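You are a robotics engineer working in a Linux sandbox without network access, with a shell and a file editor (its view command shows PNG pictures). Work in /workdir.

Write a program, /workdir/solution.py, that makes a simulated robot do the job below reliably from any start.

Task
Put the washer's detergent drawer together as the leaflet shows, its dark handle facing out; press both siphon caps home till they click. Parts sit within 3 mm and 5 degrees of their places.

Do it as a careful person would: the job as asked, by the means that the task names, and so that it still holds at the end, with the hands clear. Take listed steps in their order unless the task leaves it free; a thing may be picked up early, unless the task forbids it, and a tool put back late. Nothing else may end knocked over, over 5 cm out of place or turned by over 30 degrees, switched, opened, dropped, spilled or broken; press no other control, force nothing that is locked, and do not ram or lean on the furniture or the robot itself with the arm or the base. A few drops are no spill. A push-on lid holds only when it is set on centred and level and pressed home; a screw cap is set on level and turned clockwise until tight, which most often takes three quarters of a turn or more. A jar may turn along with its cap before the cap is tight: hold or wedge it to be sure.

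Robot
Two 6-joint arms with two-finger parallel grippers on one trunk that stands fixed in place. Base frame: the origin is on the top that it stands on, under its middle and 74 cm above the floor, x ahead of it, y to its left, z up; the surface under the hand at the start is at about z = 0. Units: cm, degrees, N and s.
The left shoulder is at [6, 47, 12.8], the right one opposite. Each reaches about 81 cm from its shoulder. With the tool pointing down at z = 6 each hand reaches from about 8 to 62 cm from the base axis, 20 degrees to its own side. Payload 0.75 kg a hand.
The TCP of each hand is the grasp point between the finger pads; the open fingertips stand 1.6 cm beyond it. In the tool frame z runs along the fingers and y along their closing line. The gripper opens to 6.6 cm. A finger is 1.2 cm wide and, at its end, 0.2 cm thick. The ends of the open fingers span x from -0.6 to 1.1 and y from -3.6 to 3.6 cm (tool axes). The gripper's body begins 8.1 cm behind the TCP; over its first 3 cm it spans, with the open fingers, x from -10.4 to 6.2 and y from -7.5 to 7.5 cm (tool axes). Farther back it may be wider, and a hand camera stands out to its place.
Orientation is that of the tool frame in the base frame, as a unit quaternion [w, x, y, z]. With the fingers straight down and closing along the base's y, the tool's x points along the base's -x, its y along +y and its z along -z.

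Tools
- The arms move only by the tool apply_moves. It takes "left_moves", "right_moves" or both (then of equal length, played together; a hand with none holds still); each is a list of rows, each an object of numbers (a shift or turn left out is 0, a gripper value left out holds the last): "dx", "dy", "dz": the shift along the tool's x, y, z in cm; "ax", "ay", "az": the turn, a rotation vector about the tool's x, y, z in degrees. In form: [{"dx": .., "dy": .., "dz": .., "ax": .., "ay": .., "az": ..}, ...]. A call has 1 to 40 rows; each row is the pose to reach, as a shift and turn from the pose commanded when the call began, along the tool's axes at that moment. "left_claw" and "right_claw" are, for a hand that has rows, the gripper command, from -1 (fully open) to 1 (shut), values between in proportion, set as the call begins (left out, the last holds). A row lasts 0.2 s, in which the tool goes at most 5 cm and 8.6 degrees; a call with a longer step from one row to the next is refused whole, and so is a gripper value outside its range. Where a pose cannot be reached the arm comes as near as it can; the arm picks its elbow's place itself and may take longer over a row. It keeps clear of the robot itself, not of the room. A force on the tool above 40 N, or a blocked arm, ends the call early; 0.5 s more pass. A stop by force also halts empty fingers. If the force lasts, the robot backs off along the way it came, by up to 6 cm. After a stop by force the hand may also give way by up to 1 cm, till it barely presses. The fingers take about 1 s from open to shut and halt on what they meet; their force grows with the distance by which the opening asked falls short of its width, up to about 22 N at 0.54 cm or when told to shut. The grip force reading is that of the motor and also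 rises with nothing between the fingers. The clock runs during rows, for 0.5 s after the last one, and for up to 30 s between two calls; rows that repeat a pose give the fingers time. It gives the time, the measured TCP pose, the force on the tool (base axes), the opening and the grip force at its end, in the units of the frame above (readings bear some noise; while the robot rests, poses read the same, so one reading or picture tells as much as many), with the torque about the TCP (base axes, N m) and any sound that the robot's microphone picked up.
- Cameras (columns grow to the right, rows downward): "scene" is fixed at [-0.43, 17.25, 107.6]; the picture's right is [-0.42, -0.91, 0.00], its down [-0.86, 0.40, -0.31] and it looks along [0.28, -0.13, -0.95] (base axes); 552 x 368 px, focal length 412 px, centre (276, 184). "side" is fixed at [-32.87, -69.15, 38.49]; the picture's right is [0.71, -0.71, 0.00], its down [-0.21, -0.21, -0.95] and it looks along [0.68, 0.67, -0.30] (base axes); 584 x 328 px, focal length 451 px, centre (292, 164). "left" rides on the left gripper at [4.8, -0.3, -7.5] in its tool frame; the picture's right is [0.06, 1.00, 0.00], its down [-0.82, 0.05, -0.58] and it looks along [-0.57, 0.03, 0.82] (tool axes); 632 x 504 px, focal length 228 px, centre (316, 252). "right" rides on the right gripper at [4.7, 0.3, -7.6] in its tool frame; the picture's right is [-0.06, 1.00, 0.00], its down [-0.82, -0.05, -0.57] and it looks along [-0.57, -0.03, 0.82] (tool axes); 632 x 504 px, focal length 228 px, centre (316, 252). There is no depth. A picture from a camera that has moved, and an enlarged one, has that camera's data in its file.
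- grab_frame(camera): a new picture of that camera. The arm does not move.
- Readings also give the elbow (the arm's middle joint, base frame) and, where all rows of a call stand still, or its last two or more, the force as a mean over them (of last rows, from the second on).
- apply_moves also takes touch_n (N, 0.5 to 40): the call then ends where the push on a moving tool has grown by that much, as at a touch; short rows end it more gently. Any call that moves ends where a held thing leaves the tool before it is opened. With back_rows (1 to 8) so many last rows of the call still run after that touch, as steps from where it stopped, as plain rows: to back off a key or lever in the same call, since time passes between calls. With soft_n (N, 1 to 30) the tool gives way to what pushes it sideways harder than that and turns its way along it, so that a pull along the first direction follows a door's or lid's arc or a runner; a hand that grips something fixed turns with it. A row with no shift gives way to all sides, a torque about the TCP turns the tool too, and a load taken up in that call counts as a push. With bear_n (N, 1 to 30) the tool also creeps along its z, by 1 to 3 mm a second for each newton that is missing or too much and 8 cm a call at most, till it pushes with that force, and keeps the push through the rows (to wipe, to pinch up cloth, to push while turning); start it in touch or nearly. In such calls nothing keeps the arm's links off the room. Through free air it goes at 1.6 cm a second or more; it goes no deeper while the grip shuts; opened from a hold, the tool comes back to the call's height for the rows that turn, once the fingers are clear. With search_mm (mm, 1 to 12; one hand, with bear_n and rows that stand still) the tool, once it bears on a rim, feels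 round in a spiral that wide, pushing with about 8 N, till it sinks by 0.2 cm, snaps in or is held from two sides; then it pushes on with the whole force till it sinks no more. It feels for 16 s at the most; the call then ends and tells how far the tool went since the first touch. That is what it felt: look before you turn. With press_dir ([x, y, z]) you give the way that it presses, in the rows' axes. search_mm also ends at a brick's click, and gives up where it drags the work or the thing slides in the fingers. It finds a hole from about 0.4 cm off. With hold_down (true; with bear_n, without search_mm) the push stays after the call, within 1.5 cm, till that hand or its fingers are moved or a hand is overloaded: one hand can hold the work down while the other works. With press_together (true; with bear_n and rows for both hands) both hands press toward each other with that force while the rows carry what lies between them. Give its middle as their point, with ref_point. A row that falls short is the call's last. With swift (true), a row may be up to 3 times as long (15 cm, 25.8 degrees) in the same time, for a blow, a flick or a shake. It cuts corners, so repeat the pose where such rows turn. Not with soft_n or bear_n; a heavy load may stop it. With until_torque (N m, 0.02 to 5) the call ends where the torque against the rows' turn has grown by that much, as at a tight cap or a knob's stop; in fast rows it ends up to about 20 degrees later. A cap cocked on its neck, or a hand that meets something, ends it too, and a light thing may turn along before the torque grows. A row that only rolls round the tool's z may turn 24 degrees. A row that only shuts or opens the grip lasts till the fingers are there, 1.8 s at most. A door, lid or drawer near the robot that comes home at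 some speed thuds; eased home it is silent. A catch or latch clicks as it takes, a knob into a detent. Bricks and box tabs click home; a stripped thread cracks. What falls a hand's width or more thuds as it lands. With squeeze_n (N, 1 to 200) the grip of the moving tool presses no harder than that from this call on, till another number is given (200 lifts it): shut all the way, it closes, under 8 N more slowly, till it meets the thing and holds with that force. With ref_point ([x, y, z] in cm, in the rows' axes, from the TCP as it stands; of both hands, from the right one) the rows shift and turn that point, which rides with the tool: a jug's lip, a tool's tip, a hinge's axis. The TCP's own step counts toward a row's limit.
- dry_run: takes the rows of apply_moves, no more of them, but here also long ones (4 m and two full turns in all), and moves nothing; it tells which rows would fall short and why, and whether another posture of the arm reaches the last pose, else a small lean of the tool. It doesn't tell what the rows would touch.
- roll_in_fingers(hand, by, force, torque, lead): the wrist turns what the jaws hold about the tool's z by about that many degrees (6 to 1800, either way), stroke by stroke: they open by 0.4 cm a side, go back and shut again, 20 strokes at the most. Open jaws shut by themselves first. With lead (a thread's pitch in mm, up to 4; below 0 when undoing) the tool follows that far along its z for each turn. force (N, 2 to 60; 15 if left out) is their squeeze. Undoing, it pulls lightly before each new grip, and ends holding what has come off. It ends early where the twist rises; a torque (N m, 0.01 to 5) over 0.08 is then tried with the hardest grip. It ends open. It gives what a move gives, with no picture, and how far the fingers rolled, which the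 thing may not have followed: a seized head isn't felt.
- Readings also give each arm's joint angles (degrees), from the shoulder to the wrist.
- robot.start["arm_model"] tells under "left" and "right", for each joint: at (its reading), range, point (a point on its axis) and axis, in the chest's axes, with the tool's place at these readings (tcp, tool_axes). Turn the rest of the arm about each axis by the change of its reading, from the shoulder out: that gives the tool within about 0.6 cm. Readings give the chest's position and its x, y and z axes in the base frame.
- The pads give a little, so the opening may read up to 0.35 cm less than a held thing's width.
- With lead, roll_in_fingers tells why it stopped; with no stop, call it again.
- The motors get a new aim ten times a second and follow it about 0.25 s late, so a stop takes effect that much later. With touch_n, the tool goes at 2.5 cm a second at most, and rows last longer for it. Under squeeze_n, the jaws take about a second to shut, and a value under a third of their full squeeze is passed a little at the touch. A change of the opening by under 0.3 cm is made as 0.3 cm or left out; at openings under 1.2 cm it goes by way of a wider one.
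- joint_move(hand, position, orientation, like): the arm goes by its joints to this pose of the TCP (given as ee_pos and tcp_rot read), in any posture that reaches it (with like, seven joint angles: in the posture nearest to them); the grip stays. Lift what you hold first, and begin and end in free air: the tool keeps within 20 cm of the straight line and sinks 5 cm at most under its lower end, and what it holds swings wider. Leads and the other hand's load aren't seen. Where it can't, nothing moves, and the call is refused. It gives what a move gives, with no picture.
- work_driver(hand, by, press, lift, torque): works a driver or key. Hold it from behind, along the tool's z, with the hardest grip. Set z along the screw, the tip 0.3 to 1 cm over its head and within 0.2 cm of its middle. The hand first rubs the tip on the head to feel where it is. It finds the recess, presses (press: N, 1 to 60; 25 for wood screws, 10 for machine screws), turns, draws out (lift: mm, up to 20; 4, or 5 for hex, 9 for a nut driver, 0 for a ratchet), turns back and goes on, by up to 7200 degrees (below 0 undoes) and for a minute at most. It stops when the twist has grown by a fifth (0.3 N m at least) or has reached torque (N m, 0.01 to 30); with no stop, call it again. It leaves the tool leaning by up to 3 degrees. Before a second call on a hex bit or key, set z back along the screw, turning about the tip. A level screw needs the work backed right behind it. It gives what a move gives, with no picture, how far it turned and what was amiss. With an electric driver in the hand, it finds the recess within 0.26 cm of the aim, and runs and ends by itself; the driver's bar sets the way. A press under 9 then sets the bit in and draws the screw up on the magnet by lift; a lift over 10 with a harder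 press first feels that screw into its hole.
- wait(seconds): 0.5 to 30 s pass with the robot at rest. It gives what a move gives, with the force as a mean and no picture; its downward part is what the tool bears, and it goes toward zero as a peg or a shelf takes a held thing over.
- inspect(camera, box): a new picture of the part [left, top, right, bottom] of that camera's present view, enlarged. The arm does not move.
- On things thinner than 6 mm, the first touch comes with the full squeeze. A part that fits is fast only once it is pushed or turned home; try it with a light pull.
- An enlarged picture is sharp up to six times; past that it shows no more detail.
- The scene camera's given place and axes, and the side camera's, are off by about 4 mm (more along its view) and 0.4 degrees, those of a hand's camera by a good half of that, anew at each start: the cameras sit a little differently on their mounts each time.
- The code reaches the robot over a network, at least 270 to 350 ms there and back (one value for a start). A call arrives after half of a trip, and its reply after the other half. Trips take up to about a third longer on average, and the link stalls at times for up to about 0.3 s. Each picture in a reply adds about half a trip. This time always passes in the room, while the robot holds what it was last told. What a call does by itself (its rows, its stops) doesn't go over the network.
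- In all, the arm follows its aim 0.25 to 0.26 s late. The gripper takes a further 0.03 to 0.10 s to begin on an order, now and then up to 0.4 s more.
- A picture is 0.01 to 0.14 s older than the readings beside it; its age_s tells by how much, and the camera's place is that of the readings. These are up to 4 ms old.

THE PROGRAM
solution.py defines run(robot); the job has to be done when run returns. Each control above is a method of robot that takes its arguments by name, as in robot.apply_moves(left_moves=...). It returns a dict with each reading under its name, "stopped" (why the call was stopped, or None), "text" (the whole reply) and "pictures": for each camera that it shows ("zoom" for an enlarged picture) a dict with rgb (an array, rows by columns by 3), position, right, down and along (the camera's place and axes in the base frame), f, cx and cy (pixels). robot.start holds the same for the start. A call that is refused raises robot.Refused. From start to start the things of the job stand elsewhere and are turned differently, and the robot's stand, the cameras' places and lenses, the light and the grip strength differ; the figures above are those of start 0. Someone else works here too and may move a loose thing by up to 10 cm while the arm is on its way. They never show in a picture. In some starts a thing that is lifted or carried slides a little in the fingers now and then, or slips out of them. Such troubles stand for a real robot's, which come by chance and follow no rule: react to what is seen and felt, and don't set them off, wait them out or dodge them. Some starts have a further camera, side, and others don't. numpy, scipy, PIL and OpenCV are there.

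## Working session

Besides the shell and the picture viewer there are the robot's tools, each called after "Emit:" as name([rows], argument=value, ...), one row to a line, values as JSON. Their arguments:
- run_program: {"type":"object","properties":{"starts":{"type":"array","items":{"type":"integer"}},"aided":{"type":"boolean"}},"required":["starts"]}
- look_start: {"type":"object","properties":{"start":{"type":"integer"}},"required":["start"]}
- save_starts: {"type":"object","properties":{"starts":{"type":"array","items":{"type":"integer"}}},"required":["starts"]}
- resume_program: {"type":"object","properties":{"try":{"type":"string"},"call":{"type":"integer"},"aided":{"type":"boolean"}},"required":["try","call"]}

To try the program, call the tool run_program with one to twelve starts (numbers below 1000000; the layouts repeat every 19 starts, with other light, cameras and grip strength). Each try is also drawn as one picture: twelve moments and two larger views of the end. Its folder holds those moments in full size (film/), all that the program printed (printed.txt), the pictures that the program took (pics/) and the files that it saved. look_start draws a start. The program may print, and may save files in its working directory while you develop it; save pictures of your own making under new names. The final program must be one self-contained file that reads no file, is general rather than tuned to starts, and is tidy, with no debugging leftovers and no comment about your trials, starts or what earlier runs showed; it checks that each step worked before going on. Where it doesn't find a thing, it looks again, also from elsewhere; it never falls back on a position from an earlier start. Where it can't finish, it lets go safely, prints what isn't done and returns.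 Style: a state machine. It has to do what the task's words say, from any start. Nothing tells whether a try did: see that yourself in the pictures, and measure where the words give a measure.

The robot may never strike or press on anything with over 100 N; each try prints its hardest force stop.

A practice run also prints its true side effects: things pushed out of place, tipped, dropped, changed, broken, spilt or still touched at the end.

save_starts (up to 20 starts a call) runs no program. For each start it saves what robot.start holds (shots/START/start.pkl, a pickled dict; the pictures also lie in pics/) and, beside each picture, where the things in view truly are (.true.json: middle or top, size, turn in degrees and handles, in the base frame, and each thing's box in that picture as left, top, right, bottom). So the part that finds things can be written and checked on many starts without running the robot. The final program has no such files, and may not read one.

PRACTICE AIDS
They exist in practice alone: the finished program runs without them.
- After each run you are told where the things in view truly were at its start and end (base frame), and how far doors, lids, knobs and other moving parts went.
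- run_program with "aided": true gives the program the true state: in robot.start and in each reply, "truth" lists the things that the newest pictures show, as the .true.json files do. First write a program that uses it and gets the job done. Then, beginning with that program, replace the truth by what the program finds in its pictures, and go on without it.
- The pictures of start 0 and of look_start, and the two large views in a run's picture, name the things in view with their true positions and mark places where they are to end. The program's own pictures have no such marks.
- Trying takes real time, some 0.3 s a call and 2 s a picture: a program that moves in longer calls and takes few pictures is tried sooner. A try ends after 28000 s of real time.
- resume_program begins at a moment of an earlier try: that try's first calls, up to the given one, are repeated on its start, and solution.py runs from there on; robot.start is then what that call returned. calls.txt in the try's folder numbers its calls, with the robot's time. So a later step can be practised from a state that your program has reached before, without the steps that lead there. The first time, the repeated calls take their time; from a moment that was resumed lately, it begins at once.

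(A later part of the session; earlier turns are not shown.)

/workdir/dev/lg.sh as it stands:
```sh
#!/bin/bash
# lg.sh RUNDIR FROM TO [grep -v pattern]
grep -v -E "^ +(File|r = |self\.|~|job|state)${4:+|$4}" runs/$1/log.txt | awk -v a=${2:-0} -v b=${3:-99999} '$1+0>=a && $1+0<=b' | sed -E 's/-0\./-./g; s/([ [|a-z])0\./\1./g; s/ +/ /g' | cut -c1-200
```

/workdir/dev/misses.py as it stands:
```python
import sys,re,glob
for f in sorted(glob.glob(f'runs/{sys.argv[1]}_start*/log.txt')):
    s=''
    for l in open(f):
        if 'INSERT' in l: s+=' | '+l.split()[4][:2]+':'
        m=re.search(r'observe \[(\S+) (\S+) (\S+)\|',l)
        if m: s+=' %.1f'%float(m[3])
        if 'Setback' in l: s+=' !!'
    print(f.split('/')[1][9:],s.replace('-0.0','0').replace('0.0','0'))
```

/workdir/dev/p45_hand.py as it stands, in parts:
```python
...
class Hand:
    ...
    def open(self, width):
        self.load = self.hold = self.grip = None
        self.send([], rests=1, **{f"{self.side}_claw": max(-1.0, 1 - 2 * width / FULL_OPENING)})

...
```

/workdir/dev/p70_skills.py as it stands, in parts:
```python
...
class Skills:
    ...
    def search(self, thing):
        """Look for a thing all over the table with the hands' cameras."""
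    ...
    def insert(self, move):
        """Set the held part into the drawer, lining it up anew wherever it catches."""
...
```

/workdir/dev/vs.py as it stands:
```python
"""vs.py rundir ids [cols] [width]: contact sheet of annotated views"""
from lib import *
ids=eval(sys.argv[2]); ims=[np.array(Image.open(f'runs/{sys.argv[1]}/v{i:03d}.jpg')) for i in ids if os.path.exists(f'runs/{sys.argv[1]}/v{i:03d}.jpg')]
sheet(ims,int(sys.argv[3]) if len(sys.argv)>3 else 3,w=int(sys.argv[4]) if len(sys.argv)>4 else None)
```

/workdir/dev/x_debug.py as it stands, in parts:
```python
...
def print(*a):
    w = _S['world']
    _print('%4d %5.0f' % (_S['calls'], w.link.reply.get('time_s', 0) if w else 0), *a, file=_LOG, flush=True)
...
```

View /workdir/tmp/a.png

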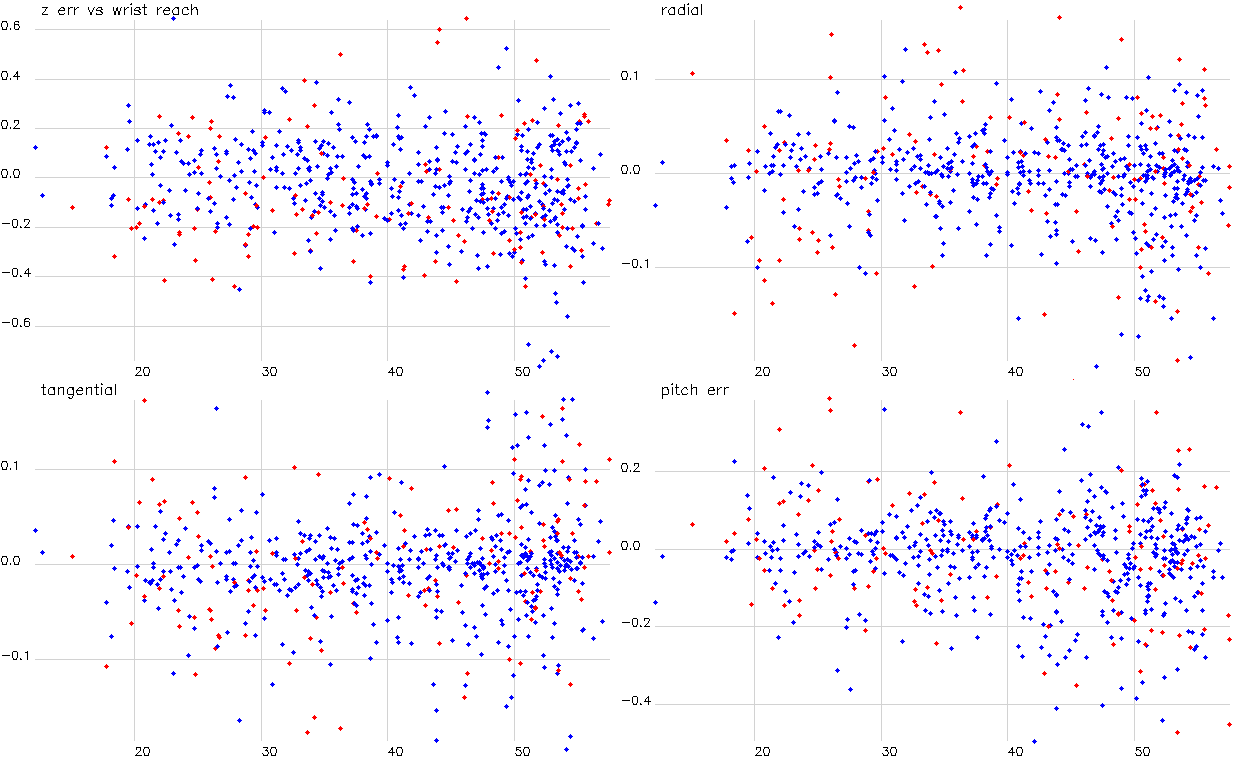

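```bash
cd /workdir; bash dev/lg.sh 024_start71 60 160 'confirm dra|      at'; echo; bash dev/lg.sh 024_start69 55 85 'confirm dra'; echo;  bash dev/lg.sh 024_start67 298 320 'confirm dra'
```

```text
 61 147 look blue cap [ 10.8 -17.4 45.8] drift [.21 -.15 .29|.1 .2 .0] 33:r bl.66
 61 147 examine blue cap [ 10.8 -17.4 45.8] 
 61 147 TAKE seat blue cap right cost 3.2 lean 36>54
 64 152 look blue cap [ 10.8 -17.4 45.9] drift [.24 .01 .31|-.0 .3 .0] 34:r bl.82
 66 155 look blue cap [ 10.7 -17.3 46. ] drift [.24 .02 .28|-.0 .4 -.0] 35:r bl.77
 69 161 take opening 1.92 slip [.07 -.00 .07|.0 -.2 .0] 
 70 164 INSERT seat blue cap right cost 3.2 lean 36>54 q [48. 48. 64. 65. 51. 90.]
 77 188 observe [-.31 .11 5.94|-2.1 6.0 -.3] grip [-.00 -.00 .29|-.1 -7.3 -.1] dr [ 29.7 11.1 -88.8] q.58 36:r dr.50 bl.83 | 37:l dr.94 bl.51
 81 194 observe [.12 .28 3.84|-.2 -.5 -.1] grip [-.00 .00 .29|.0 -7.3 -.0] dr [ 29.5 11.1 -88.8] q.43 38:r dr.56 bl.81 | 39:l dr.92 bl.05
 90 212 observe [-.29 .10 3.35|.4 2.1 -.5] grip [-.00 .00 .29|.0 -7.3 .0] dr [ 29.5 11.3 -88.3] q.37 40:r dr.51 bl.80 | 41:l dr.96 bl.04
 94 220 observe [-.24 -.13 4.47|-.1 -.1 .3] grip [-.00 .00 .29|.0 -7.3 .0] dr [ 29.5 11.1 -88.8] q.41 42:r dr.54 bl.78 | 43:l dr.92 bl.04
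 107 246 observe [.19 -.53 3.16|2.4 -6.3 -.2] grip [.02 -.01 .07|.1 .7 .1] dr [ 29.9 11.2 -88.6] q.69 44:r dr.82 bl.55 | 45:l dr.95 bl.85
 111 252 observe [-.47 .13 4.75|-2.2 7.4 -.1] grip [-.03 -.01 .32|-.1 -7.1 -.1] dr [ 29.8 11.2 -88.6] q.56 46:r dr.52 bl.84 | 47:l dr.94 bl.43
 120 270 observe [-.40 .49 2.24|.8 1.6 .9] grip [-.03 .00 .32|.0 -7.1 -.0] dr [ 29.5 11.2 -89.3] q.41 48:r dr.51 bl.85 | 49:l dr.89 bl.05
 123 276 observe [-.40 .56 1.30|-.3 .7 -.8] grip [-.03 .00 .32|.0 -7.1 -.0] dr [ 29.5 11. -89.2] q.32 50:r dr.46 bl.81 | 51:l dr.84 bl.03
 128 285 !! release the blue cap is not in the drawer 52:r dr.45 bl.03 | 53:l dr.96 bl.89
 128 285 Setback: the blue cap is not in the drawer.
 129 288 get_clear left None 
 130 289 get_clear right None 
 136 304 confirm blue cap True [ 35.6 12.2 -95.2] 56:s bl.89
 136 304 TAKE seat blue cap left cost 2.0 lean 39>40
 139 313 look blue cap [ 35.8 12.4 -94.4] drift [.01 .03 .04|-.0 .0 -.0] 57:l bl.89
 141 315 look blue cap [ 35.9 12.4 -94.2] drift [.00 .03 .06|-.0 .0 -.0] 58:l bl.89
 146 325 take opening 1.95 slip [.03 -.00 -.13|.0 .2 -.0] 
 147 328 INSERT seat blue cap left cost 2.0 lean 39>40 q [37. 31. 88. 36. 71. 64.]
 153 342 observe [.03 -.13 5.93|-.4 -.4 -.4] grip [.16 .01 -.18|.0 -.3 .0] dr [ 29.6 11.2 -89.1] q.84 59:l dr.58 bl.77 | 60:r dr.90 bl.86
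 157 347 observe [-.03 -.02 4.29|.1 -.1 -.1] grip [.18 .00 -.21|.0 -.4 .0] dr [ 29.6 11.2 -89.1] q.80 61:l dr.70 bl.72 | 62:r dr.91 bl.84

 57 133 confirm blue cap True [ 43.1 -12.1 170. ] 32:s bl.96
 60 143 look blue cap [ 42.6 -12. 170.2] drift [.21 .02 .34|-.0 .2 -.0] 33:r bl.94
 60 143 examine blue cap [ 42.6 -12. -9.8] 
 60 143 TAKE park blue cap right cost 4.7 lean 0>0
 63 152 look blue cap [ 42.7 -12. -10. ] drift [.02 -.00 .41|-.0 .1 .0] 34:r bl.97
 65 154 look blue cap [ 42.7 -12. -9.8] drift [.02 -.01 .46|-.0 .0 .0] 35:r bl.96
 68 160 !! take the fingers have not closed on the blue cap 
 68 160 Setback: the fingers have not closed on the blue cap.
 70 164 get_clear right None 
 75 171 confirm blue cap False [ 42.7 -12. -9.8] 38:s bl.02
 77 171 confirm blue cap True [ 48. -14.2 168.1] 40:s bl.96
 80 182 look blue cap [ 47.4 -14. 168.2] drift [.25 -.04 .38|.0 .2 .0] 41:r bl.93
 80 182 examine blue cap [ 47.4 -14. -11.8] 
 80 182 TAKE park blue cap right cost 4.7 lean 0>0
 84 193 look blue cap [ 47.7 -14.1 -11.7] drift [-.04 .00 .47|-.0 .0 -.0] 42:r bl.78

 301 624 confirm gate True [26.4 18. .6] 113:s ga.63
 301 624 TAKE seat gate left cost .2 lean 1>1
 304 632 look gate [26.6 18.2 .2] drift [.03 .08 -.15|-.1 -.0 -.0] 114:l ga.72
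 306 635 !! look the gate is not where it was 115:l ga.38
 306 635 Setback: the gate is not where it was.
 308 639 get_clear left None 
 312 644 confirm gate True [26.4 17.9 .5] 118:s ga.70
 312 644 TAKE seat gate left cost .5 lean 12>12
 316 655 look gate [26.5 18. -4.4] drift [-.05 -.02 -.09|.2 -.0 -.1] 119:l ga.78
 318 657 look gate [26.6 17.9 -4.9] drift [-.05 -.03 .02|.1 -.0 -.0] 120:l ga.52
```

```bash
cd /workdir; python dev/vs.py 024_start71 "36,37,38,39,44,45" 3 520
```

```text
(no output)
```

View /workdir/tmp/a.png

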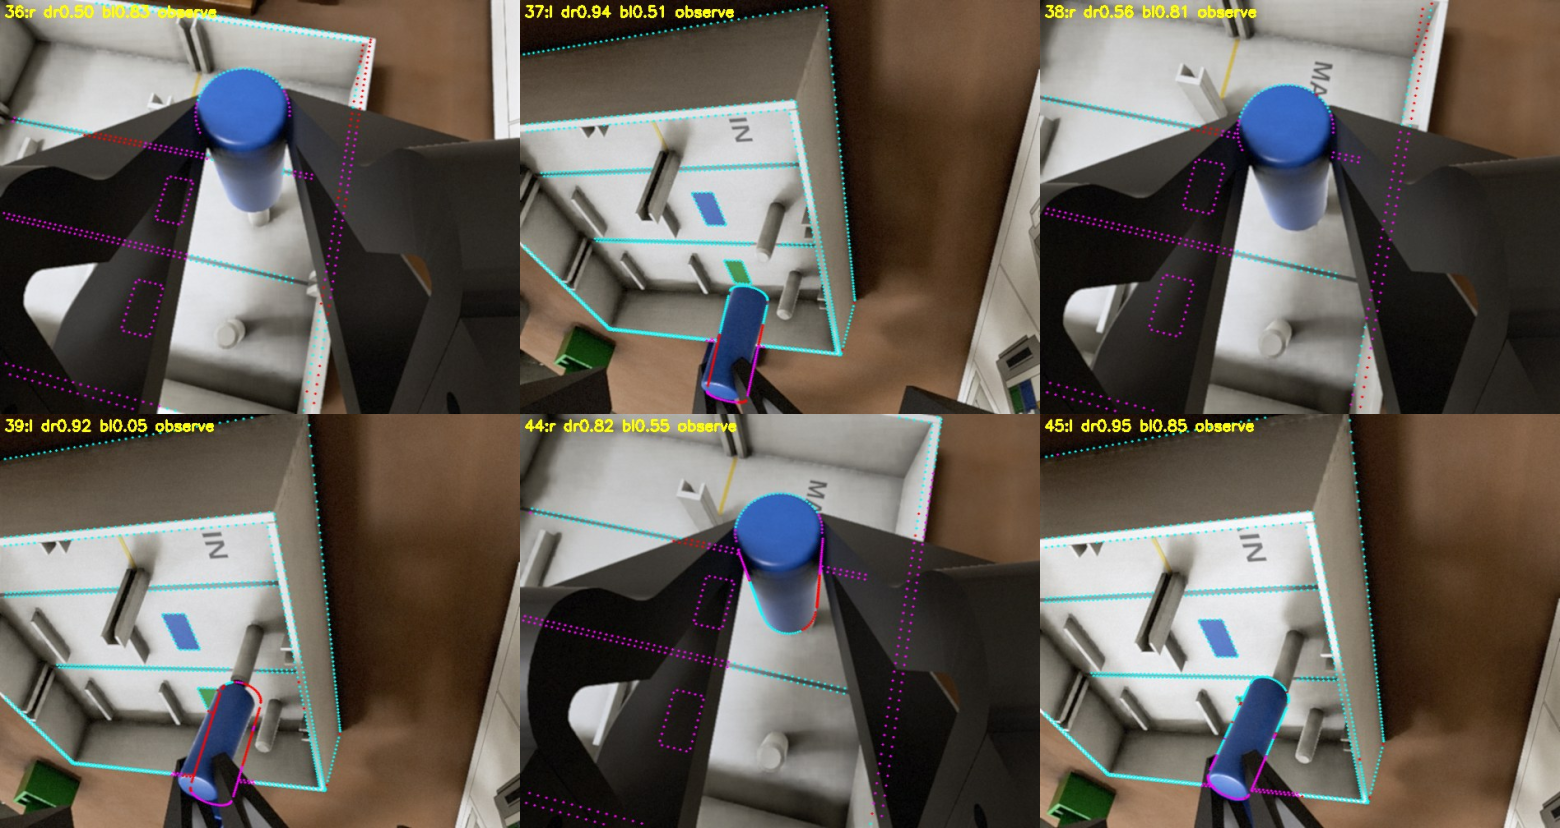

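```bash
cd /workdir; python - <<'E'
import glob,re,collections
import numpy as np
rows=[]
for f in sorted(glob.glob('runs/02[24]_*/log.txt')):
    for l in open(f):
        m=re.search(r'(observe|release) .* q([\d.]+) (\d+):. dr([\d.]+) (\w\w)([\d.]+) \| \d+:. dr([\d.]+) \w\w([\d.]+)',l)
        if m: rows.append((f.split('/')[1],m[1],m[3],m[5],float(m[2]),float(m[4]),float(m[6]),float(m[7]),float(m[8])))
print(len(rows))
for r in rows:
    if min(r[5:])<0.27 : print(*r)
A=np.array([r[4:] for r in rows]); print(np.percentile(A,(1,5,20,50,80),axis=0).round(2))
E
```

```text
856
022_start10 observe 173 fa 0.38 0.86 0.6 0.8 0.14
022_start13 observe 42 bl 0.88 0.66 0.23 0.96 0.9
022_start13 observe 44 bl 0.89 0.68 0.24 0.96 0.9
022_start13 observe 46 bl 0.87 0.67 0.21 0.94 0.87
022_start13 observe 48 bl 0.79 0.71 0.21 0.91 0.78
022_start2 observe 67 gr 0.81 0.69 0.22 0.83 0.81
024_start57 observe 117 ga 0.51 0.74 0.65 0.94 0.13
024_start57 observe 119 ga 0.36 0.64 0.63 0.94 0.05
024_start57 observe 121 ga 0.33 0.74 0.62 0.94 0.05
024_start64 observe 167 fa 0.47 0.81 0.13 0.73 0.6
024_start67 observe 185 fa 0.45 0.85 0.57 0.74 0.19
024_start68 observe 40 bl 0.48 0.62 0.26 0.92 0.89
024_start68 observe 42 bl 0.48 0.82 0.25 0.89 0.9
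024_start71 observe 38 bl 0.43 0.56 0.81 0.92 0.05
024_start71 observe 40 bl 0.37 0.51 0.8 0.96 0.04
024_start71 observe 42 bl 0.41 0.54 0.78 0.92 0.04
024_start71 observe 48 bl 0.41 0.51 0.85 0.89 0.05
024_start71 observe 50 bl 0.32 0.46 0.81 0.84 0.03
[[0.44 0.43 0.32 0.66 0.17]
 [0.58 0.62 0.46 0.7  0.58]
 [0.7  0.72 0.6  0.77 0.71]
 [0.8  0.83 0.75 0.85 0.82]
 [0.88 0.91 0.86 0.92 0.89]]
```

```bash
cd /workdir; python - <<'E'
import sys; sys.path.insert(0,'dev')
from lib import *
L=[('024_start57',n) for n in (117,118,119,120)]+[('024_start67',185),('024_start67',186),('022_start10',173),('022_start10',174)]
ims=[cv2.resize(cv2.imread(f'runs/{r}/v{n:03d}.jpg'),(480,383)) for r,n in L]
cv2.imwrite('tmp/a.png',np.vstack([np.hstack(ims[:4]),np.hstack(ims[4:])]))
E
bash dev/lg.sh 024_start57 320 390 'confirm dra|      at'
```

```text
 320 672 INSERT seat gate left cost 1.2 lean 0>0 q [72. 28. 83. -3. 69. 6.]
 326 685 observe [-.02 .15 7.11|.4 -1.0 -.5] grip [-.05 .04 .22|.4 .6 -.5] dr [ 22.1 -3. -67. ] q.82 109:l dr.95 ga.53 | 110:r dr.85 ga.87
 330 690 observe [-.07 -.12 5.10|-.0 -.0 -.2] grip [-.04 .04 .22|.4 .7 -.5] dr [ 22.2 -3. -66.9] q.78 111:l dr.95 ga.58 | 112:r dr.94 ga.83
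 338 704 observe [-.04 .00 3.33|.2 -.3 .1] grip [-.04 .03 .21|.4 1.1 -.5] dr [ 22.2 -3.1 -66.9] q.77 113:l dr.88 ga.57 | 114:r dr.83 ga.77
 345 716 observe [.19 -.27 .38|-.3 -2.9 .3] grip [.01 .01 .33|.2 3.3 -.1] dr [ 22.3 -3.3 -66.8] q.69 115:l dr.63 ga.66 | 116:r dr.92 ga.68
 349 723 observe [.02 -.50 2.03|-.5 -.4 .2] grip [.01 .00 .33|.0 3.3 .0] dr [ 22.5 -3.2 -67. ] q.51 117:l dr.74 ga.65 | 118:r dr.94 ga.13
 363 750 observe [-.04 -.86 1.08|-.1 -1.1 .0] grip [.01 .00 .33|.0 3.3 .0] dr [ 23.3 -3.2 -67.1] q.36 119:l dr.64 ga.63 | 120:r dr.94 ga.05
 367 759 observe [-.11 -.92 2.44|-.2 -.1 .9] grip [.01 .00 .33|.0 3.3 .0] dr [ 23.8 -3. -68. ] q.33 121:l dr.74 ga.62 | 122:r dr.94 ga.05
 379 783 observe [.07 -.12 .19|.6 -.0 .3] grip [.29 .01 -.84|.2 2.1 .1] dr [ 24.3 -3.1 -68.3] q.63 123:l dr.37 ga.55 | 124:r dr.95 ga.73
 384 790 release True [.10 -.20 .31|1.5 .6 .3] q.50 125:l dr.69 ga.48 | 126:r dr.95 ga.55
```

View /workdir/tmp/a.png

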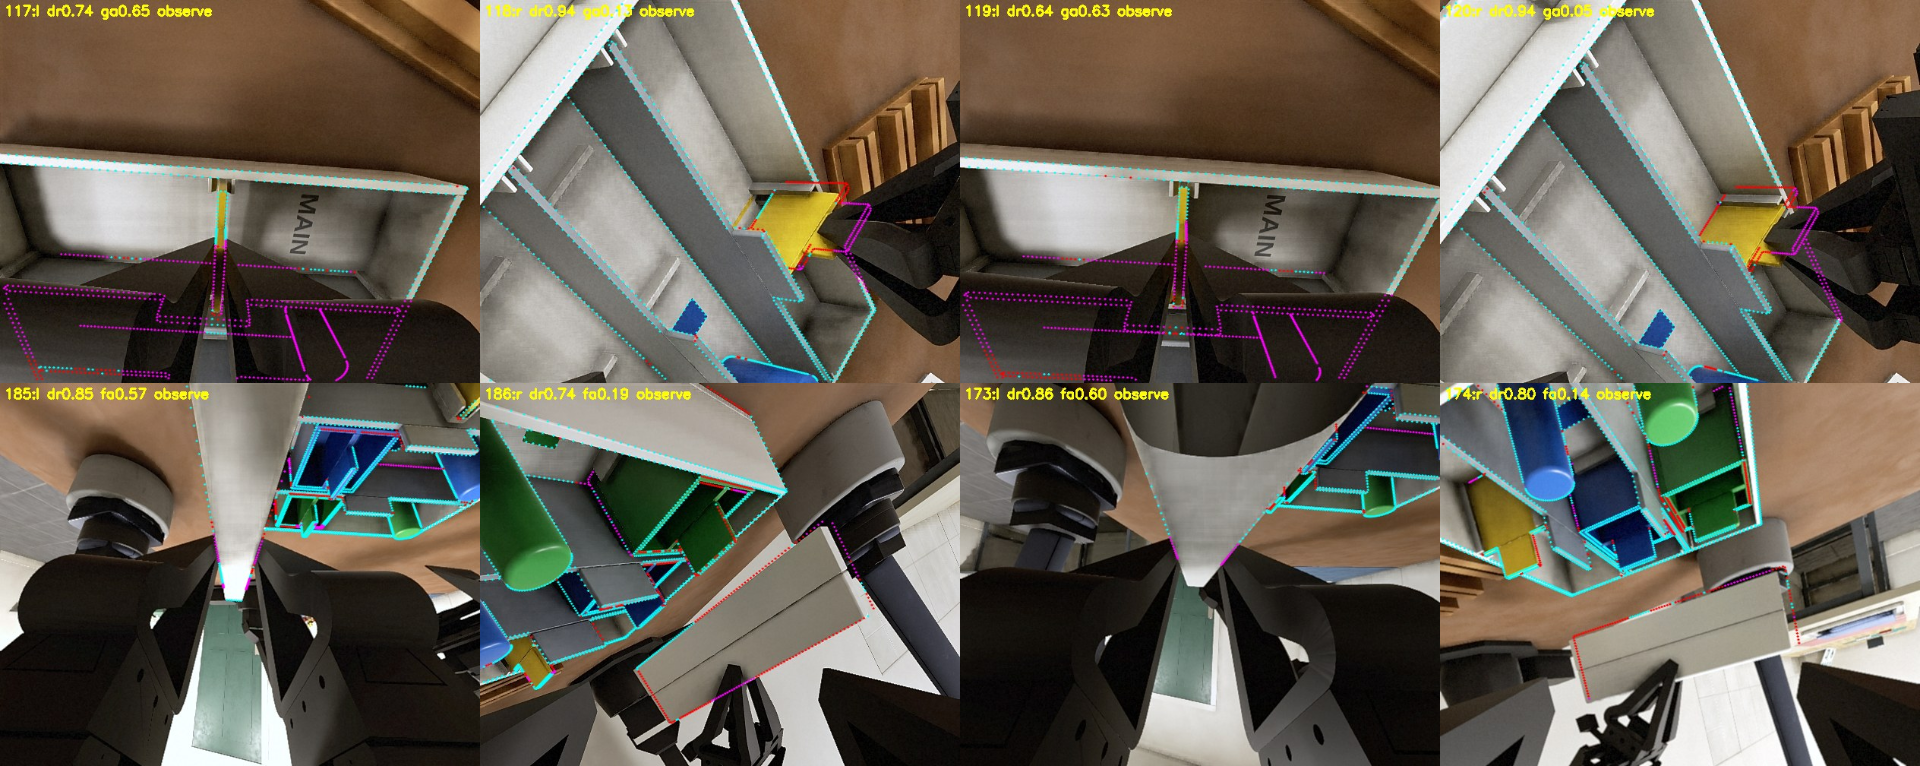

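```bash
cd /workdir; python dev/misses.py 024 | cut -c1-260; cat dev/t34.py; sed -n 30,60p dev/rec.py
```

```text
57  | bl: 5.7 4.2 2.4 1.1 | gr: 5.8 4.2 2.4 0.9 | ri: 6.7 5.6 3.3 0 | le: 6.8 4.7 3.5 0 | ga: 7.1 5.1 3.3 0.4 2.0 1.1 2.4 0.2 | so: 8.1 6.9 5.0 2.3 2.1 0.1 | bl: 8.8 6.9 5.2 2.2 2.0 0.1 | fa: 5.4 4.6 2.9 -0.1
59  | bl: 6.0 4.0 2.4 1.1 | gr: 5.8 4.2 2.3 0.9 | ri: 6.8 5.0 3.2 0 | le: 7.1 5.0 3.3 0 | ga: 7.4 5.1 3.4 0 | so: 8.7 6.9 5.1 2.4 2.0 0.1 | bl: 8.7 6.9 5.1 2.1 2.0 0.1 | fa: 6.6 4.7 3.0 -0.1
62  | bl: 5.8 4.2 2.5 1.0 !! | gr: 5.7 4.2 2.4 0.9 | ri: 6.8 5.0 3.4 0 | le: 6.1 5.1 3.1 0 | ga: 6.5 5.4 3.4 0 | so: 8.0 6.7 5.1 2.5 1.8 0.1 | bl: 8.0 7.0 5.2 2.1 2.0 0 | fa: !! !! !! !! !! !! !! !!
63  | bl: 6.1 4.4 2.5 1.0 | gr: 6.1 4.2 2.5 1.1 | ri: 7.6 4.8 3.2 0 | le: 7.1 5.1 3.3 0 | ga: 6.8 5.0 3.4 0.1 | so: 8.8 7.1 4.9 2.3 1.6 0.2 0 | bl: 8.1 7.0 5.2 2.4 1.8 0.2 !! | fa: 5.8 4.7 2.9 0
64  | bl: 5.8 4.4 2.4 1.0 | gr: 5.9 4.3 2.3 1.0 | ri: 6.6 5.2 3.2 0 | le: 6.7 4.9 3.2 0 | ga: 7.2 5.1 3.4 0 | so: 8.4 6.9 5.1 2.3 1.9 0.1 | bl: 8.9 7.0 5.0 2.3 1.9 0.1 | fa: 5.4 4.5 3.0 -0.1
65  | bl: 5.9 4.1 2.1 0.9 | gr: 5.9 4.5 1.9 1.1 | ri: 6.7 5.3 3.3 -0.1 | le: 6.8 5.1 3.2 -0.1 | ga: 7.0 5.2 3.2 0 | so: 8.5 6.8 4.9 2.5 2.0 0.1 | bl: 8.3 7.0 5.1 2.4 2.0 0.1 | fa: 5.9 4.7 2.7 -0.1
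66  | bl: 5.5 4.2 2.4 0.9 | gr: 5.7 4.2 2.4 1.1 | ri: 7.3 5.2 3.7 3.7 5.3 3.4 0 | le: 6.7 5.2 3.1 0 | ga: 7.0 5.1 3.4 0 | so: 8.4 6.9 5.1 2.4 1.8 0.1 | bl: 8.3 7.0 5.1 2.3 2.0 0 | fa: 5.3 4.6 2.9 0
67  !! | bl: 5.6 4.2 2.5 0.9 | gr: 5.8 4.2 2.4 0.8 | ri: 8.2 4.9 3.2 0 | le: 6.7 5.0 3.2 0 !! | ga: 6.9 5.2 3.0 0 | so: 8.6 6.8 5.1 2.4 1.9 0 | bl: 7.7 6.9 5.2 2.3 2.0 0 | fa: 6.2 4.8 2.9 2.3 4.8 2.8 0
68  | bl: 5.6 4.2 2.3 1.1 | gr: 6.3 4.2 2.4 0.9 | ri: 7.4 4.6 3.2 0 | le: 7.0 5.1 3.3 0 | ga: 7.6 5.1 3.4 -0.1 | so: 8.8 6.4 5.2 2.4 1.8 0.1 | bl: 8.5 6.9 5.0 2.2 2.0 0.1 | fa: 6.6 4.7 2.9 0
69  !! | bl: 5.7 4.1 1.9 1.0 !! | gr: 5.9 4.2 1.8 1.1 | ri: 7.2 5.1 3.4 -0.1 | le: 7.4 5.1 3.4 0 | ga: 7.4 5.2 3.4 0 | so: 10.5 6.7 5.2 2.2 2.0 0 | bl: 9.2 6.8 5.1 2.4 2.0 0.1 | fa: 6.8 4.7 3.0 0
71  | bl: 5.9 3.8 3.4 4.5 3.2 4.8 2.2 1.3 !! | bl: 5.9 4.3 2.4 0.8 !! | gr: 6.0 4.2 2.4 1.1 | ri: 7.4 5.2 3.3 0 | le: 7.2 5.2 3.4 -0.1 | ga: 7.1 5.2 3.3 0 | so: 8.8 6.7 5.3 2.3 1.9 0.1 | bl: 9.0 7.0 5.1 2.3 2.0 0.2 0 | fa: 6.0 4.7 2.8 0
75  | bl: 6.0 4.2 2.5 1.1 | gr: 6.2 4.3 2.4 1.1 | ri: 7.1 5.1 3.4 0 | le: 6.9 5.2 3.1 0 | ga: 8.1 4.9 3.2 0.1 | so: 8.9 7.0 5.3 2.3 2.0 0.1 !! | bl: 8.8 7.2 5.0 2.2 1.7 0 | fa: 6.6 4.5 2.5 2.3 4.9 2.9 2.3 4.9 2.5 2.3 4.6 2.9 2.5 4.9 2.6 2.3 4.6 2.8 -0.1
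# replay observe / release on recorded pairs of views
from rec import *
def fmt(T): v=to_twist(T); return '[%.2f %.2f %.2f|%.1f %.1f %.1f]'%(*v[:3],*np.degrees(v[3:]))
def rel(w,p):
    T=inv(w.drawer.T@p.seat)@p.T; return fmt(min((T@t for t in p.twins),key=lambda X:gap(X,np.eye(4))[1]))
for run in sys.argv[1].split(','):
    K=record(run); last=None
    for n,k in K.items():
        k2=K.get(n+1)
        if not k2 or {k['name'],k2['name']}!={'left','right'} or k2['call']!=k['call']+1 or 'poses' not in k: continue
        i=int(k['name']=='right'); name=k['loads'][i]
        if not name and not last: continue
        w=rworld(run,n); vs=[rview(run,n),rview(run,n+1)]; p=next(p for p in w.parts if p.name==(name or last)); last=name
        if p.T is None: continue
        old=rel(w,p)
        if name:
            tool=vs[0].camera.T@inv(k['camera'])@k['tools'][i]; g=inv(k['before'][name])@k['tools'][i]
            hold=min(p.grips,key=lambda h:gap(h.T,g)[0]+gap(h.T,g)[1]/10)
            g=hold.T@from_twist(to_twist(inv(hold.T)@g)*(1,0,1,0,1,0)); p.T=tool@inv(g); q=refit_held(vs,p,tool,hold,w.known())
        else:
            p.T=min((w.drawer.T@p.seat@t for t in p.twins),key=lambda T:gap(T,k['before'][p.name])[1]); q=refit_seated(vs,p,w.known())
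        new=rel(w,p); d=np.array([float(x) for x in old[1:-1].replace('|',' ').split()])-[float(x) for x in new[1:-1].replace('|',' ').split()]
        if q<0.6 or not name or np.abs(d[:3]).max()>0.12: print(run[9:],n,p.name[:9],'held' if name else 'FREE','q%.2f'%q,new.replace('0.','.'),'was',old.replace('0.','.'),flush=True)
        E=np.array([joints_for(h.side,v['tools'][i])-v['q'][i] for v in ks if joints_for(h.side,v['tools'][i]) is not None]); h.calibration.offsets[:6]=np.median(E,0)
    return w
```

```bash
cd /workdir; bash dev/lg.sh 024_start75 565 670 'confirm dra|      at' | cut -c1-150; for s in 67 57 59 63 64 65 66 68 69 71; do echo == $s; grep -E "(observe|release).* fa[01]" runs/024_start$s/log.txt | tail -n +3 | awk '{printf "%s %s %s %s %s %s %s; ", $3,$4,$5,$6,$7,$8,$9} END {print ""}' | sed -E 's/-0\./-./g; s/([ [|])0\./\1./g; s/grip//g; s/observe//g'; done
```

```text
 567 1198 observe [.00 .07 4.51|.7 .3 .0] grip [-.24 .01 .12|.1 .6 .1] dr [26.6 .9 94.9] q.82 182:r dr.83 fa.75 | 183:l dr.85 fa.80
 575 1212 observe [.17 -.26 2.46|-.3 -.5 .3] grip [-.23 .01 .07|.1 .7 .2] dr [26.6 .9 94.9] q.72 184:r dr.83 fa.73 | 185:l dr.84 fa.68
 579 1218 observe [.09 -.14 2.33|-.6 -.7 .3] grip [-.25 .01 .10|.0 .6 .3] dr [26.7 1. 95. ] q.72 186:r dr.82 fa.72 | 187:l dr.86 fa.69
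 583 1224 observe [.08 -.11 4.86|-.2 .6 .1] grip [-.23 -.01 .14|.0 .2 .1] dr [26.7 1. 95. ] q.77 188:r dr.82 fa.73 | 189:l dr.86 fa.75
 590 1235 observe [.22 -.10 2.88|.0 -.6 .6] grip [-.24 .01 .10|-.0 .5 .3] dr [26.7 1. 94.9] q.72 190:r dr.81 fa.71 | 191:l dr.85 fa.70
 594 1241 observe [.09 -.11 2.33|-.3 -.6 .0] grip [-.23 .01 .10|.0 .5 .3] dr [26.7 1.1 95.1] q.72 192:r dr.84 fa.72 | 193:l dr.81 fa.68
 598 1247 observe [.04 -.03 4.90|-.1 .2 .1] grip [-.25 .00 .12|-.1 .3 .4] dr [26.7 1.1 95.1] q.76 194:r dr.81 fa.72 | 195:l dr.82 fa.74
 604 1257 observe [.07 -.23 2.52|-.1 -.3 .0] grip [-.24 .01 .08|-.0 .6 .4] dr [26.7 1.1 95.1] q.75 196:r dr.83 fa.74 | 197:l dr.82 fa.69
 608 1263 observe [.10 -.13 2.33|-.4 -.6 .2] grip [-.23 .01 .10|-.0 .6 .4] dr [26.8 1.2 95.2] q.74 198:r dr.84 fa.72 | 199:l dr.77 fa.70
 612 1269 observe [-.02 -.00 4.63|-.2 .1 -.0] grip [-.24 .00 .11|-.1 .4 .4] dr [26.8 1.3 95.3] q.81 200:r dr.83 fa.73 | 201:l dr.82 fa.80
 619 1279 observe [.23 -.35 2.89|-.4 -.5 -.0] grip [-.21 .00 .09|-.0 .4 .4] dr [26.8 1.3 95.3] q.74 202:r dr.84 fa.75 | 203:l dr.82 fa.65
 623 1285 observe [.35 -.36 2.50|-.9 -.5 .0] grip [-.20 .00 .11|-.1 -.3 .2] dr [26.8 1.3 95.3] q.77 204:r dr.84 fa.75 | 205:l dr.78 fa.68
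 627 1291 observe [-.00 -.09 4.92|-.2 -.2 -.0] grip [-.21 -.00 .13|-.2 -.5 .3] dr [26.8 1.3 95.4] q.80 206:r dr.83 fa.72 | 207:l dr.82 fa.76
 635 1305 observe [.10 -.18 2.62|.1 -.5 -.0] grip [-.21 .00 .11|-.1 -.3 .2] dr [26.8 1.3 95.2] q.75 208:r dr.84 fa.72 | 209:l dr.80 fa.71
 639 1312 observe [.05 -.08 2.29|-.4 -.6 .3] grip [-.22 .00 .11|-.1 -.4 .4] dr [26.8 1.4 95.3] q.72 210:r dr.81 fa.71 | 211:l dr.77 fa.68
 643 1318 observe [-.02 -.02 4.64|-.0 .2 .3] grip [-.21 -.00 .13|-.2 -.7 .4] dr [26.8 1.3 95.2] q.83 212:r dr.84 fa.73 | 213:l dr.82 fa.79
 650 1329 observe [.12 -.21 2.81|.2 -.2 .1] grip [-.20 .00 .10|-.1 -.6 .4] dr [26.8 1.3 95.1] q.73 214:r dr.84 fa.72 | 215:l dr.81 fa.70
 656 1342 observe [.07 -.01 -.08|-.4 -.5 -.2] grip [-.15 -.00 .07|-.1 -.6 .4] dr [26.9 1.4 95.4] q.77 216:r dr.80 fa.72 | 217:l dr.74 fa.77
 661 1350 release True [.05 -.03 -.07|-.8 -.0 -.4] q.72 218:r dr.84 fa.81 | 219:l dr.77 fa.65
 662 1352 get_clear left None 
 664 1359 get_clear right None 
 666 1367 The drawer is put together.
 666 1367 
 666 1367 calls 666 real 1871 seated 8
== 67
 [-.02 -.14 2.85|-.1 -.2 -.0] ;  [.03 -.03 2.33|.0 -.4 -.1] ;  [.36 .13 4.80|-.1 .1 .5] ;  [-.01 -.14 2.83|-.0 -.2 -.2] ;  [-.04 -.16 -.02|-.4 .4 .0] ; release True [-.05 -.09 -.04|-1.5 .1 .1]; 
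== 57
 [-.02 -.06 2.89|.6 -.1 .1] ;  [-.06 .11 -.05|.5 -.3 -.0] ; release True [-.02 .17 -.03|.9 -.4 -.0]; 
== 59
 [.10 -.19 3.01|-.3 -.0 -.2] ;  [.06 -.14 -.08|-.0 .2 -.1] ; release True [.08 .02 -.03|-.7 .1 .2]; 
== 63
 [-.01 -.13 2.92|-.2 -.2 .2] ;  [-.10 .11 .02|.2 .2 -.5] ; release True [-.09 .13 .02|-.2 .1 -.1]; 
== 64
 [.03 -.16 3.02|-.0 -.0 .2] ;  [-.02 -.25 -.09|-.8 .4 -.4] ; release True [.04 -.05 -.06|-1.2 .1 .1]; 
== 65
 [-.01 -.16 2.74|-.0 .2 -.2] ;  [.05 .03 -.06|-.2 .2 -.0] ; release True [.03 -.14 -.08|-1.5 .1 -.3]; 
== 66
 [.01 -.26 2.90|-.5 -.1 -.1] ;  [-.15 .05 -.04|-.0 .0 -.5] ; release True [-.05 -.02 -.04|-.4 .0 -.5]; 
== 68
 [-.05 -.01 2.89|-.0 -.1 -.0] ;  [-.04 -.03 -.04|-.1 -.1 .1] ; release True [.06 -.02 -.03|-.5 -.0 .0]; 
== 69
 [.00 -.07 2.95|.2 .0 .2] ;  [-.06 .13 -.00|.5 .0 .4] ; release True [-.07 .06 .01|-.3 .1 .3]; 
== 71
 [.01 -.08 2.80|-.1 -.2 -.1] ;  [-.09 .08 .01|.4 -.2 -.1] ; release True [-.09 .08 .01|-.3 -.2 -.0]; 
```

```bash
cd /workdir; grep -n "bias" dev/old_022.py | cut -c1-170; grep -n '"fascia", shape' -A1 dev/old_022.py;  for s in 1 2 3 4 10 13; do echo == $s; grep -E "(observe|release).* fa[01]" runs/022_start$s/log.txt | tail -n +3 | awk '{printf "%s %s %s %s %s %s %s; ", $3,$4,$5,$6,$7,$8,$9} END {print ""}' | sed -E 's/-0\./-./g; s/([ [|])0\./\1./g; s/grip//g; s/observe//g'; done; bash dev/lg.sh 024_start75 567 580 'confirm dra' | cut -c1-100
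```

```text
427:    it has to get through something narrow, and `bias` is the way off its seat in which that is easiest.
432:    def __init__(self, name, shape, grips, seat, hurdles, let_go=0.0, swivels=(0,), face=None, bias=np.eye(4), **more):
434:        self.seat, self.hurdles, self.bias, self.let_go = seat, hurdles, bias, let_go
503:                bias=shift(y=-0.09))
1880:        place = world.drawer.T @ pose(aside) @ part.bias @ like
1903:                self.lower(hand, self.world.drawer.T @ part.bias @ like, level, end)
502:    return Part("fascia", shape, grips, shift(0, PEG_Y, LEDGE), [RIM - LEDGE], swivels=SWIVELS, face=face,
503-                bias=shift(y=-0.09))
== 1
 [-.17 .10 3.52|.2 -.2 -.2] ;  [.09 .01 4.68|.1 .6 .2] ;  [.07 -.03 2.85|-.1 -.2 .0] ;  [-.04 -.11 -.02|-.3 -.3 .1] ; release True [-.04 .01 -.04|.6 -.2 .1]; 
== 2
 [-.14 -.19 2.85|-.1 .1 .1] ;  [-.06 -.12 2.38|-.3 -.3 -.1] ;  [-.29 .09 3.64|.3 .2 -.5] ;  [.18 -.26 5.82|-.5 -1.4 .6] ;  [.04 -.17 4.42|.2 -.5 -.1] ;  [.15 -.30 2.83|-.2 -.4 .3] ;  [-.02 -.06 -.05|.1 .3 .3] ; release True [.06 .00 -.04|.3 .1 .2]; 
== 3
 [.00 -.08 2.88|.1 .2 -.1] ;  [-.04 -.09 -.09|-.0 .0 .1] ; release True [-.01 -.11 -.10|-.3 .0 .1]; 
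== 4
 [.01 -.10 2.82|.1 -.3 .0] ;  [-.02 -.13 -.14|-.1 -.3 -.2] ; release True [-.02 -.04 -.06|.3 .0 .1]; 
== 10
 [.02 -.06 2.72|-.2 -.0 -.0] ;  [.02 -.16 -.07|.1 .3 .1] ; release True [-.04 -.16 -.07|-.9 -.0 -.1]; 
== 13
 [-.13 -.06 3.64|.2 .1 -.0] ;  [.06 .08 4.82|.0 -.1 .1] ;  [-.10 .04 3.63|.2 .0 -.1] ;  [.10 -.01 4.74|-.0 -.2 .1] ;  [-.24 -.08 3.64|.1 .1 .0] ;  [.05 -.05 4.70|.0 -.0 -.1] ;  [-.05 -.19 3.02|-.4 .3 .3] ;  [-.05 -.11 .01|.0 .1 .2] ; release True [-.03 -.07 -.03|.8 .1 .3]; 
 567 1198 observe [.00 .07 4.51|.7 .3 .0] grip [-.24 .01 .12|.1 .6 .1] dr [26.6 .9 94.9] q.82 182:r 
 568 1201 at [.07 -.13 4.73|-.0 .4 -.6] [-. -. -3.]
 569 1204 at [.09 -.15 3.83|.0 -.1 .4] [-1. -1. -.]
 570 1205 at [.02 -.10 5.08|-.3 -.0 -.7] [ . . -5.]
 571 1208 at [.02 -.15 3.96|-.1 .2 -.2] [ 1. -. 1.]
 572 1210 at [.23 -.16 3.46|-.1 -.4 .4] [1. 2. 1.]
 573 1212 at [.16 -.23 2.50|-.3 -.4 .0] [2. 2. 1.]
 575 1212 observe [.17 -.26 2.46|-.3 -.5 .3] grip [-.23 .01 .07|.1 .7 .2] dr [26.6 .9 94.9] q.72 184
 576 1216 at [.22 -.27 2.32|-.6 -.8 .2] [ 1. -. 15.]
 577 1218 at [.23 -.25 2.30|-.6 -.8 .3] [ 2. -. 14.]
 579 1218 observe [.09 -.14 2.33|-.6 -.7 .3] grip [-.25 .01 .10|.0 .6 .3] dr [26.7 1. 95. ] q.72 186
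 580 1222 at [.08 .03 5.27|-.2 .3 -.3] [-1. . -2.]
```

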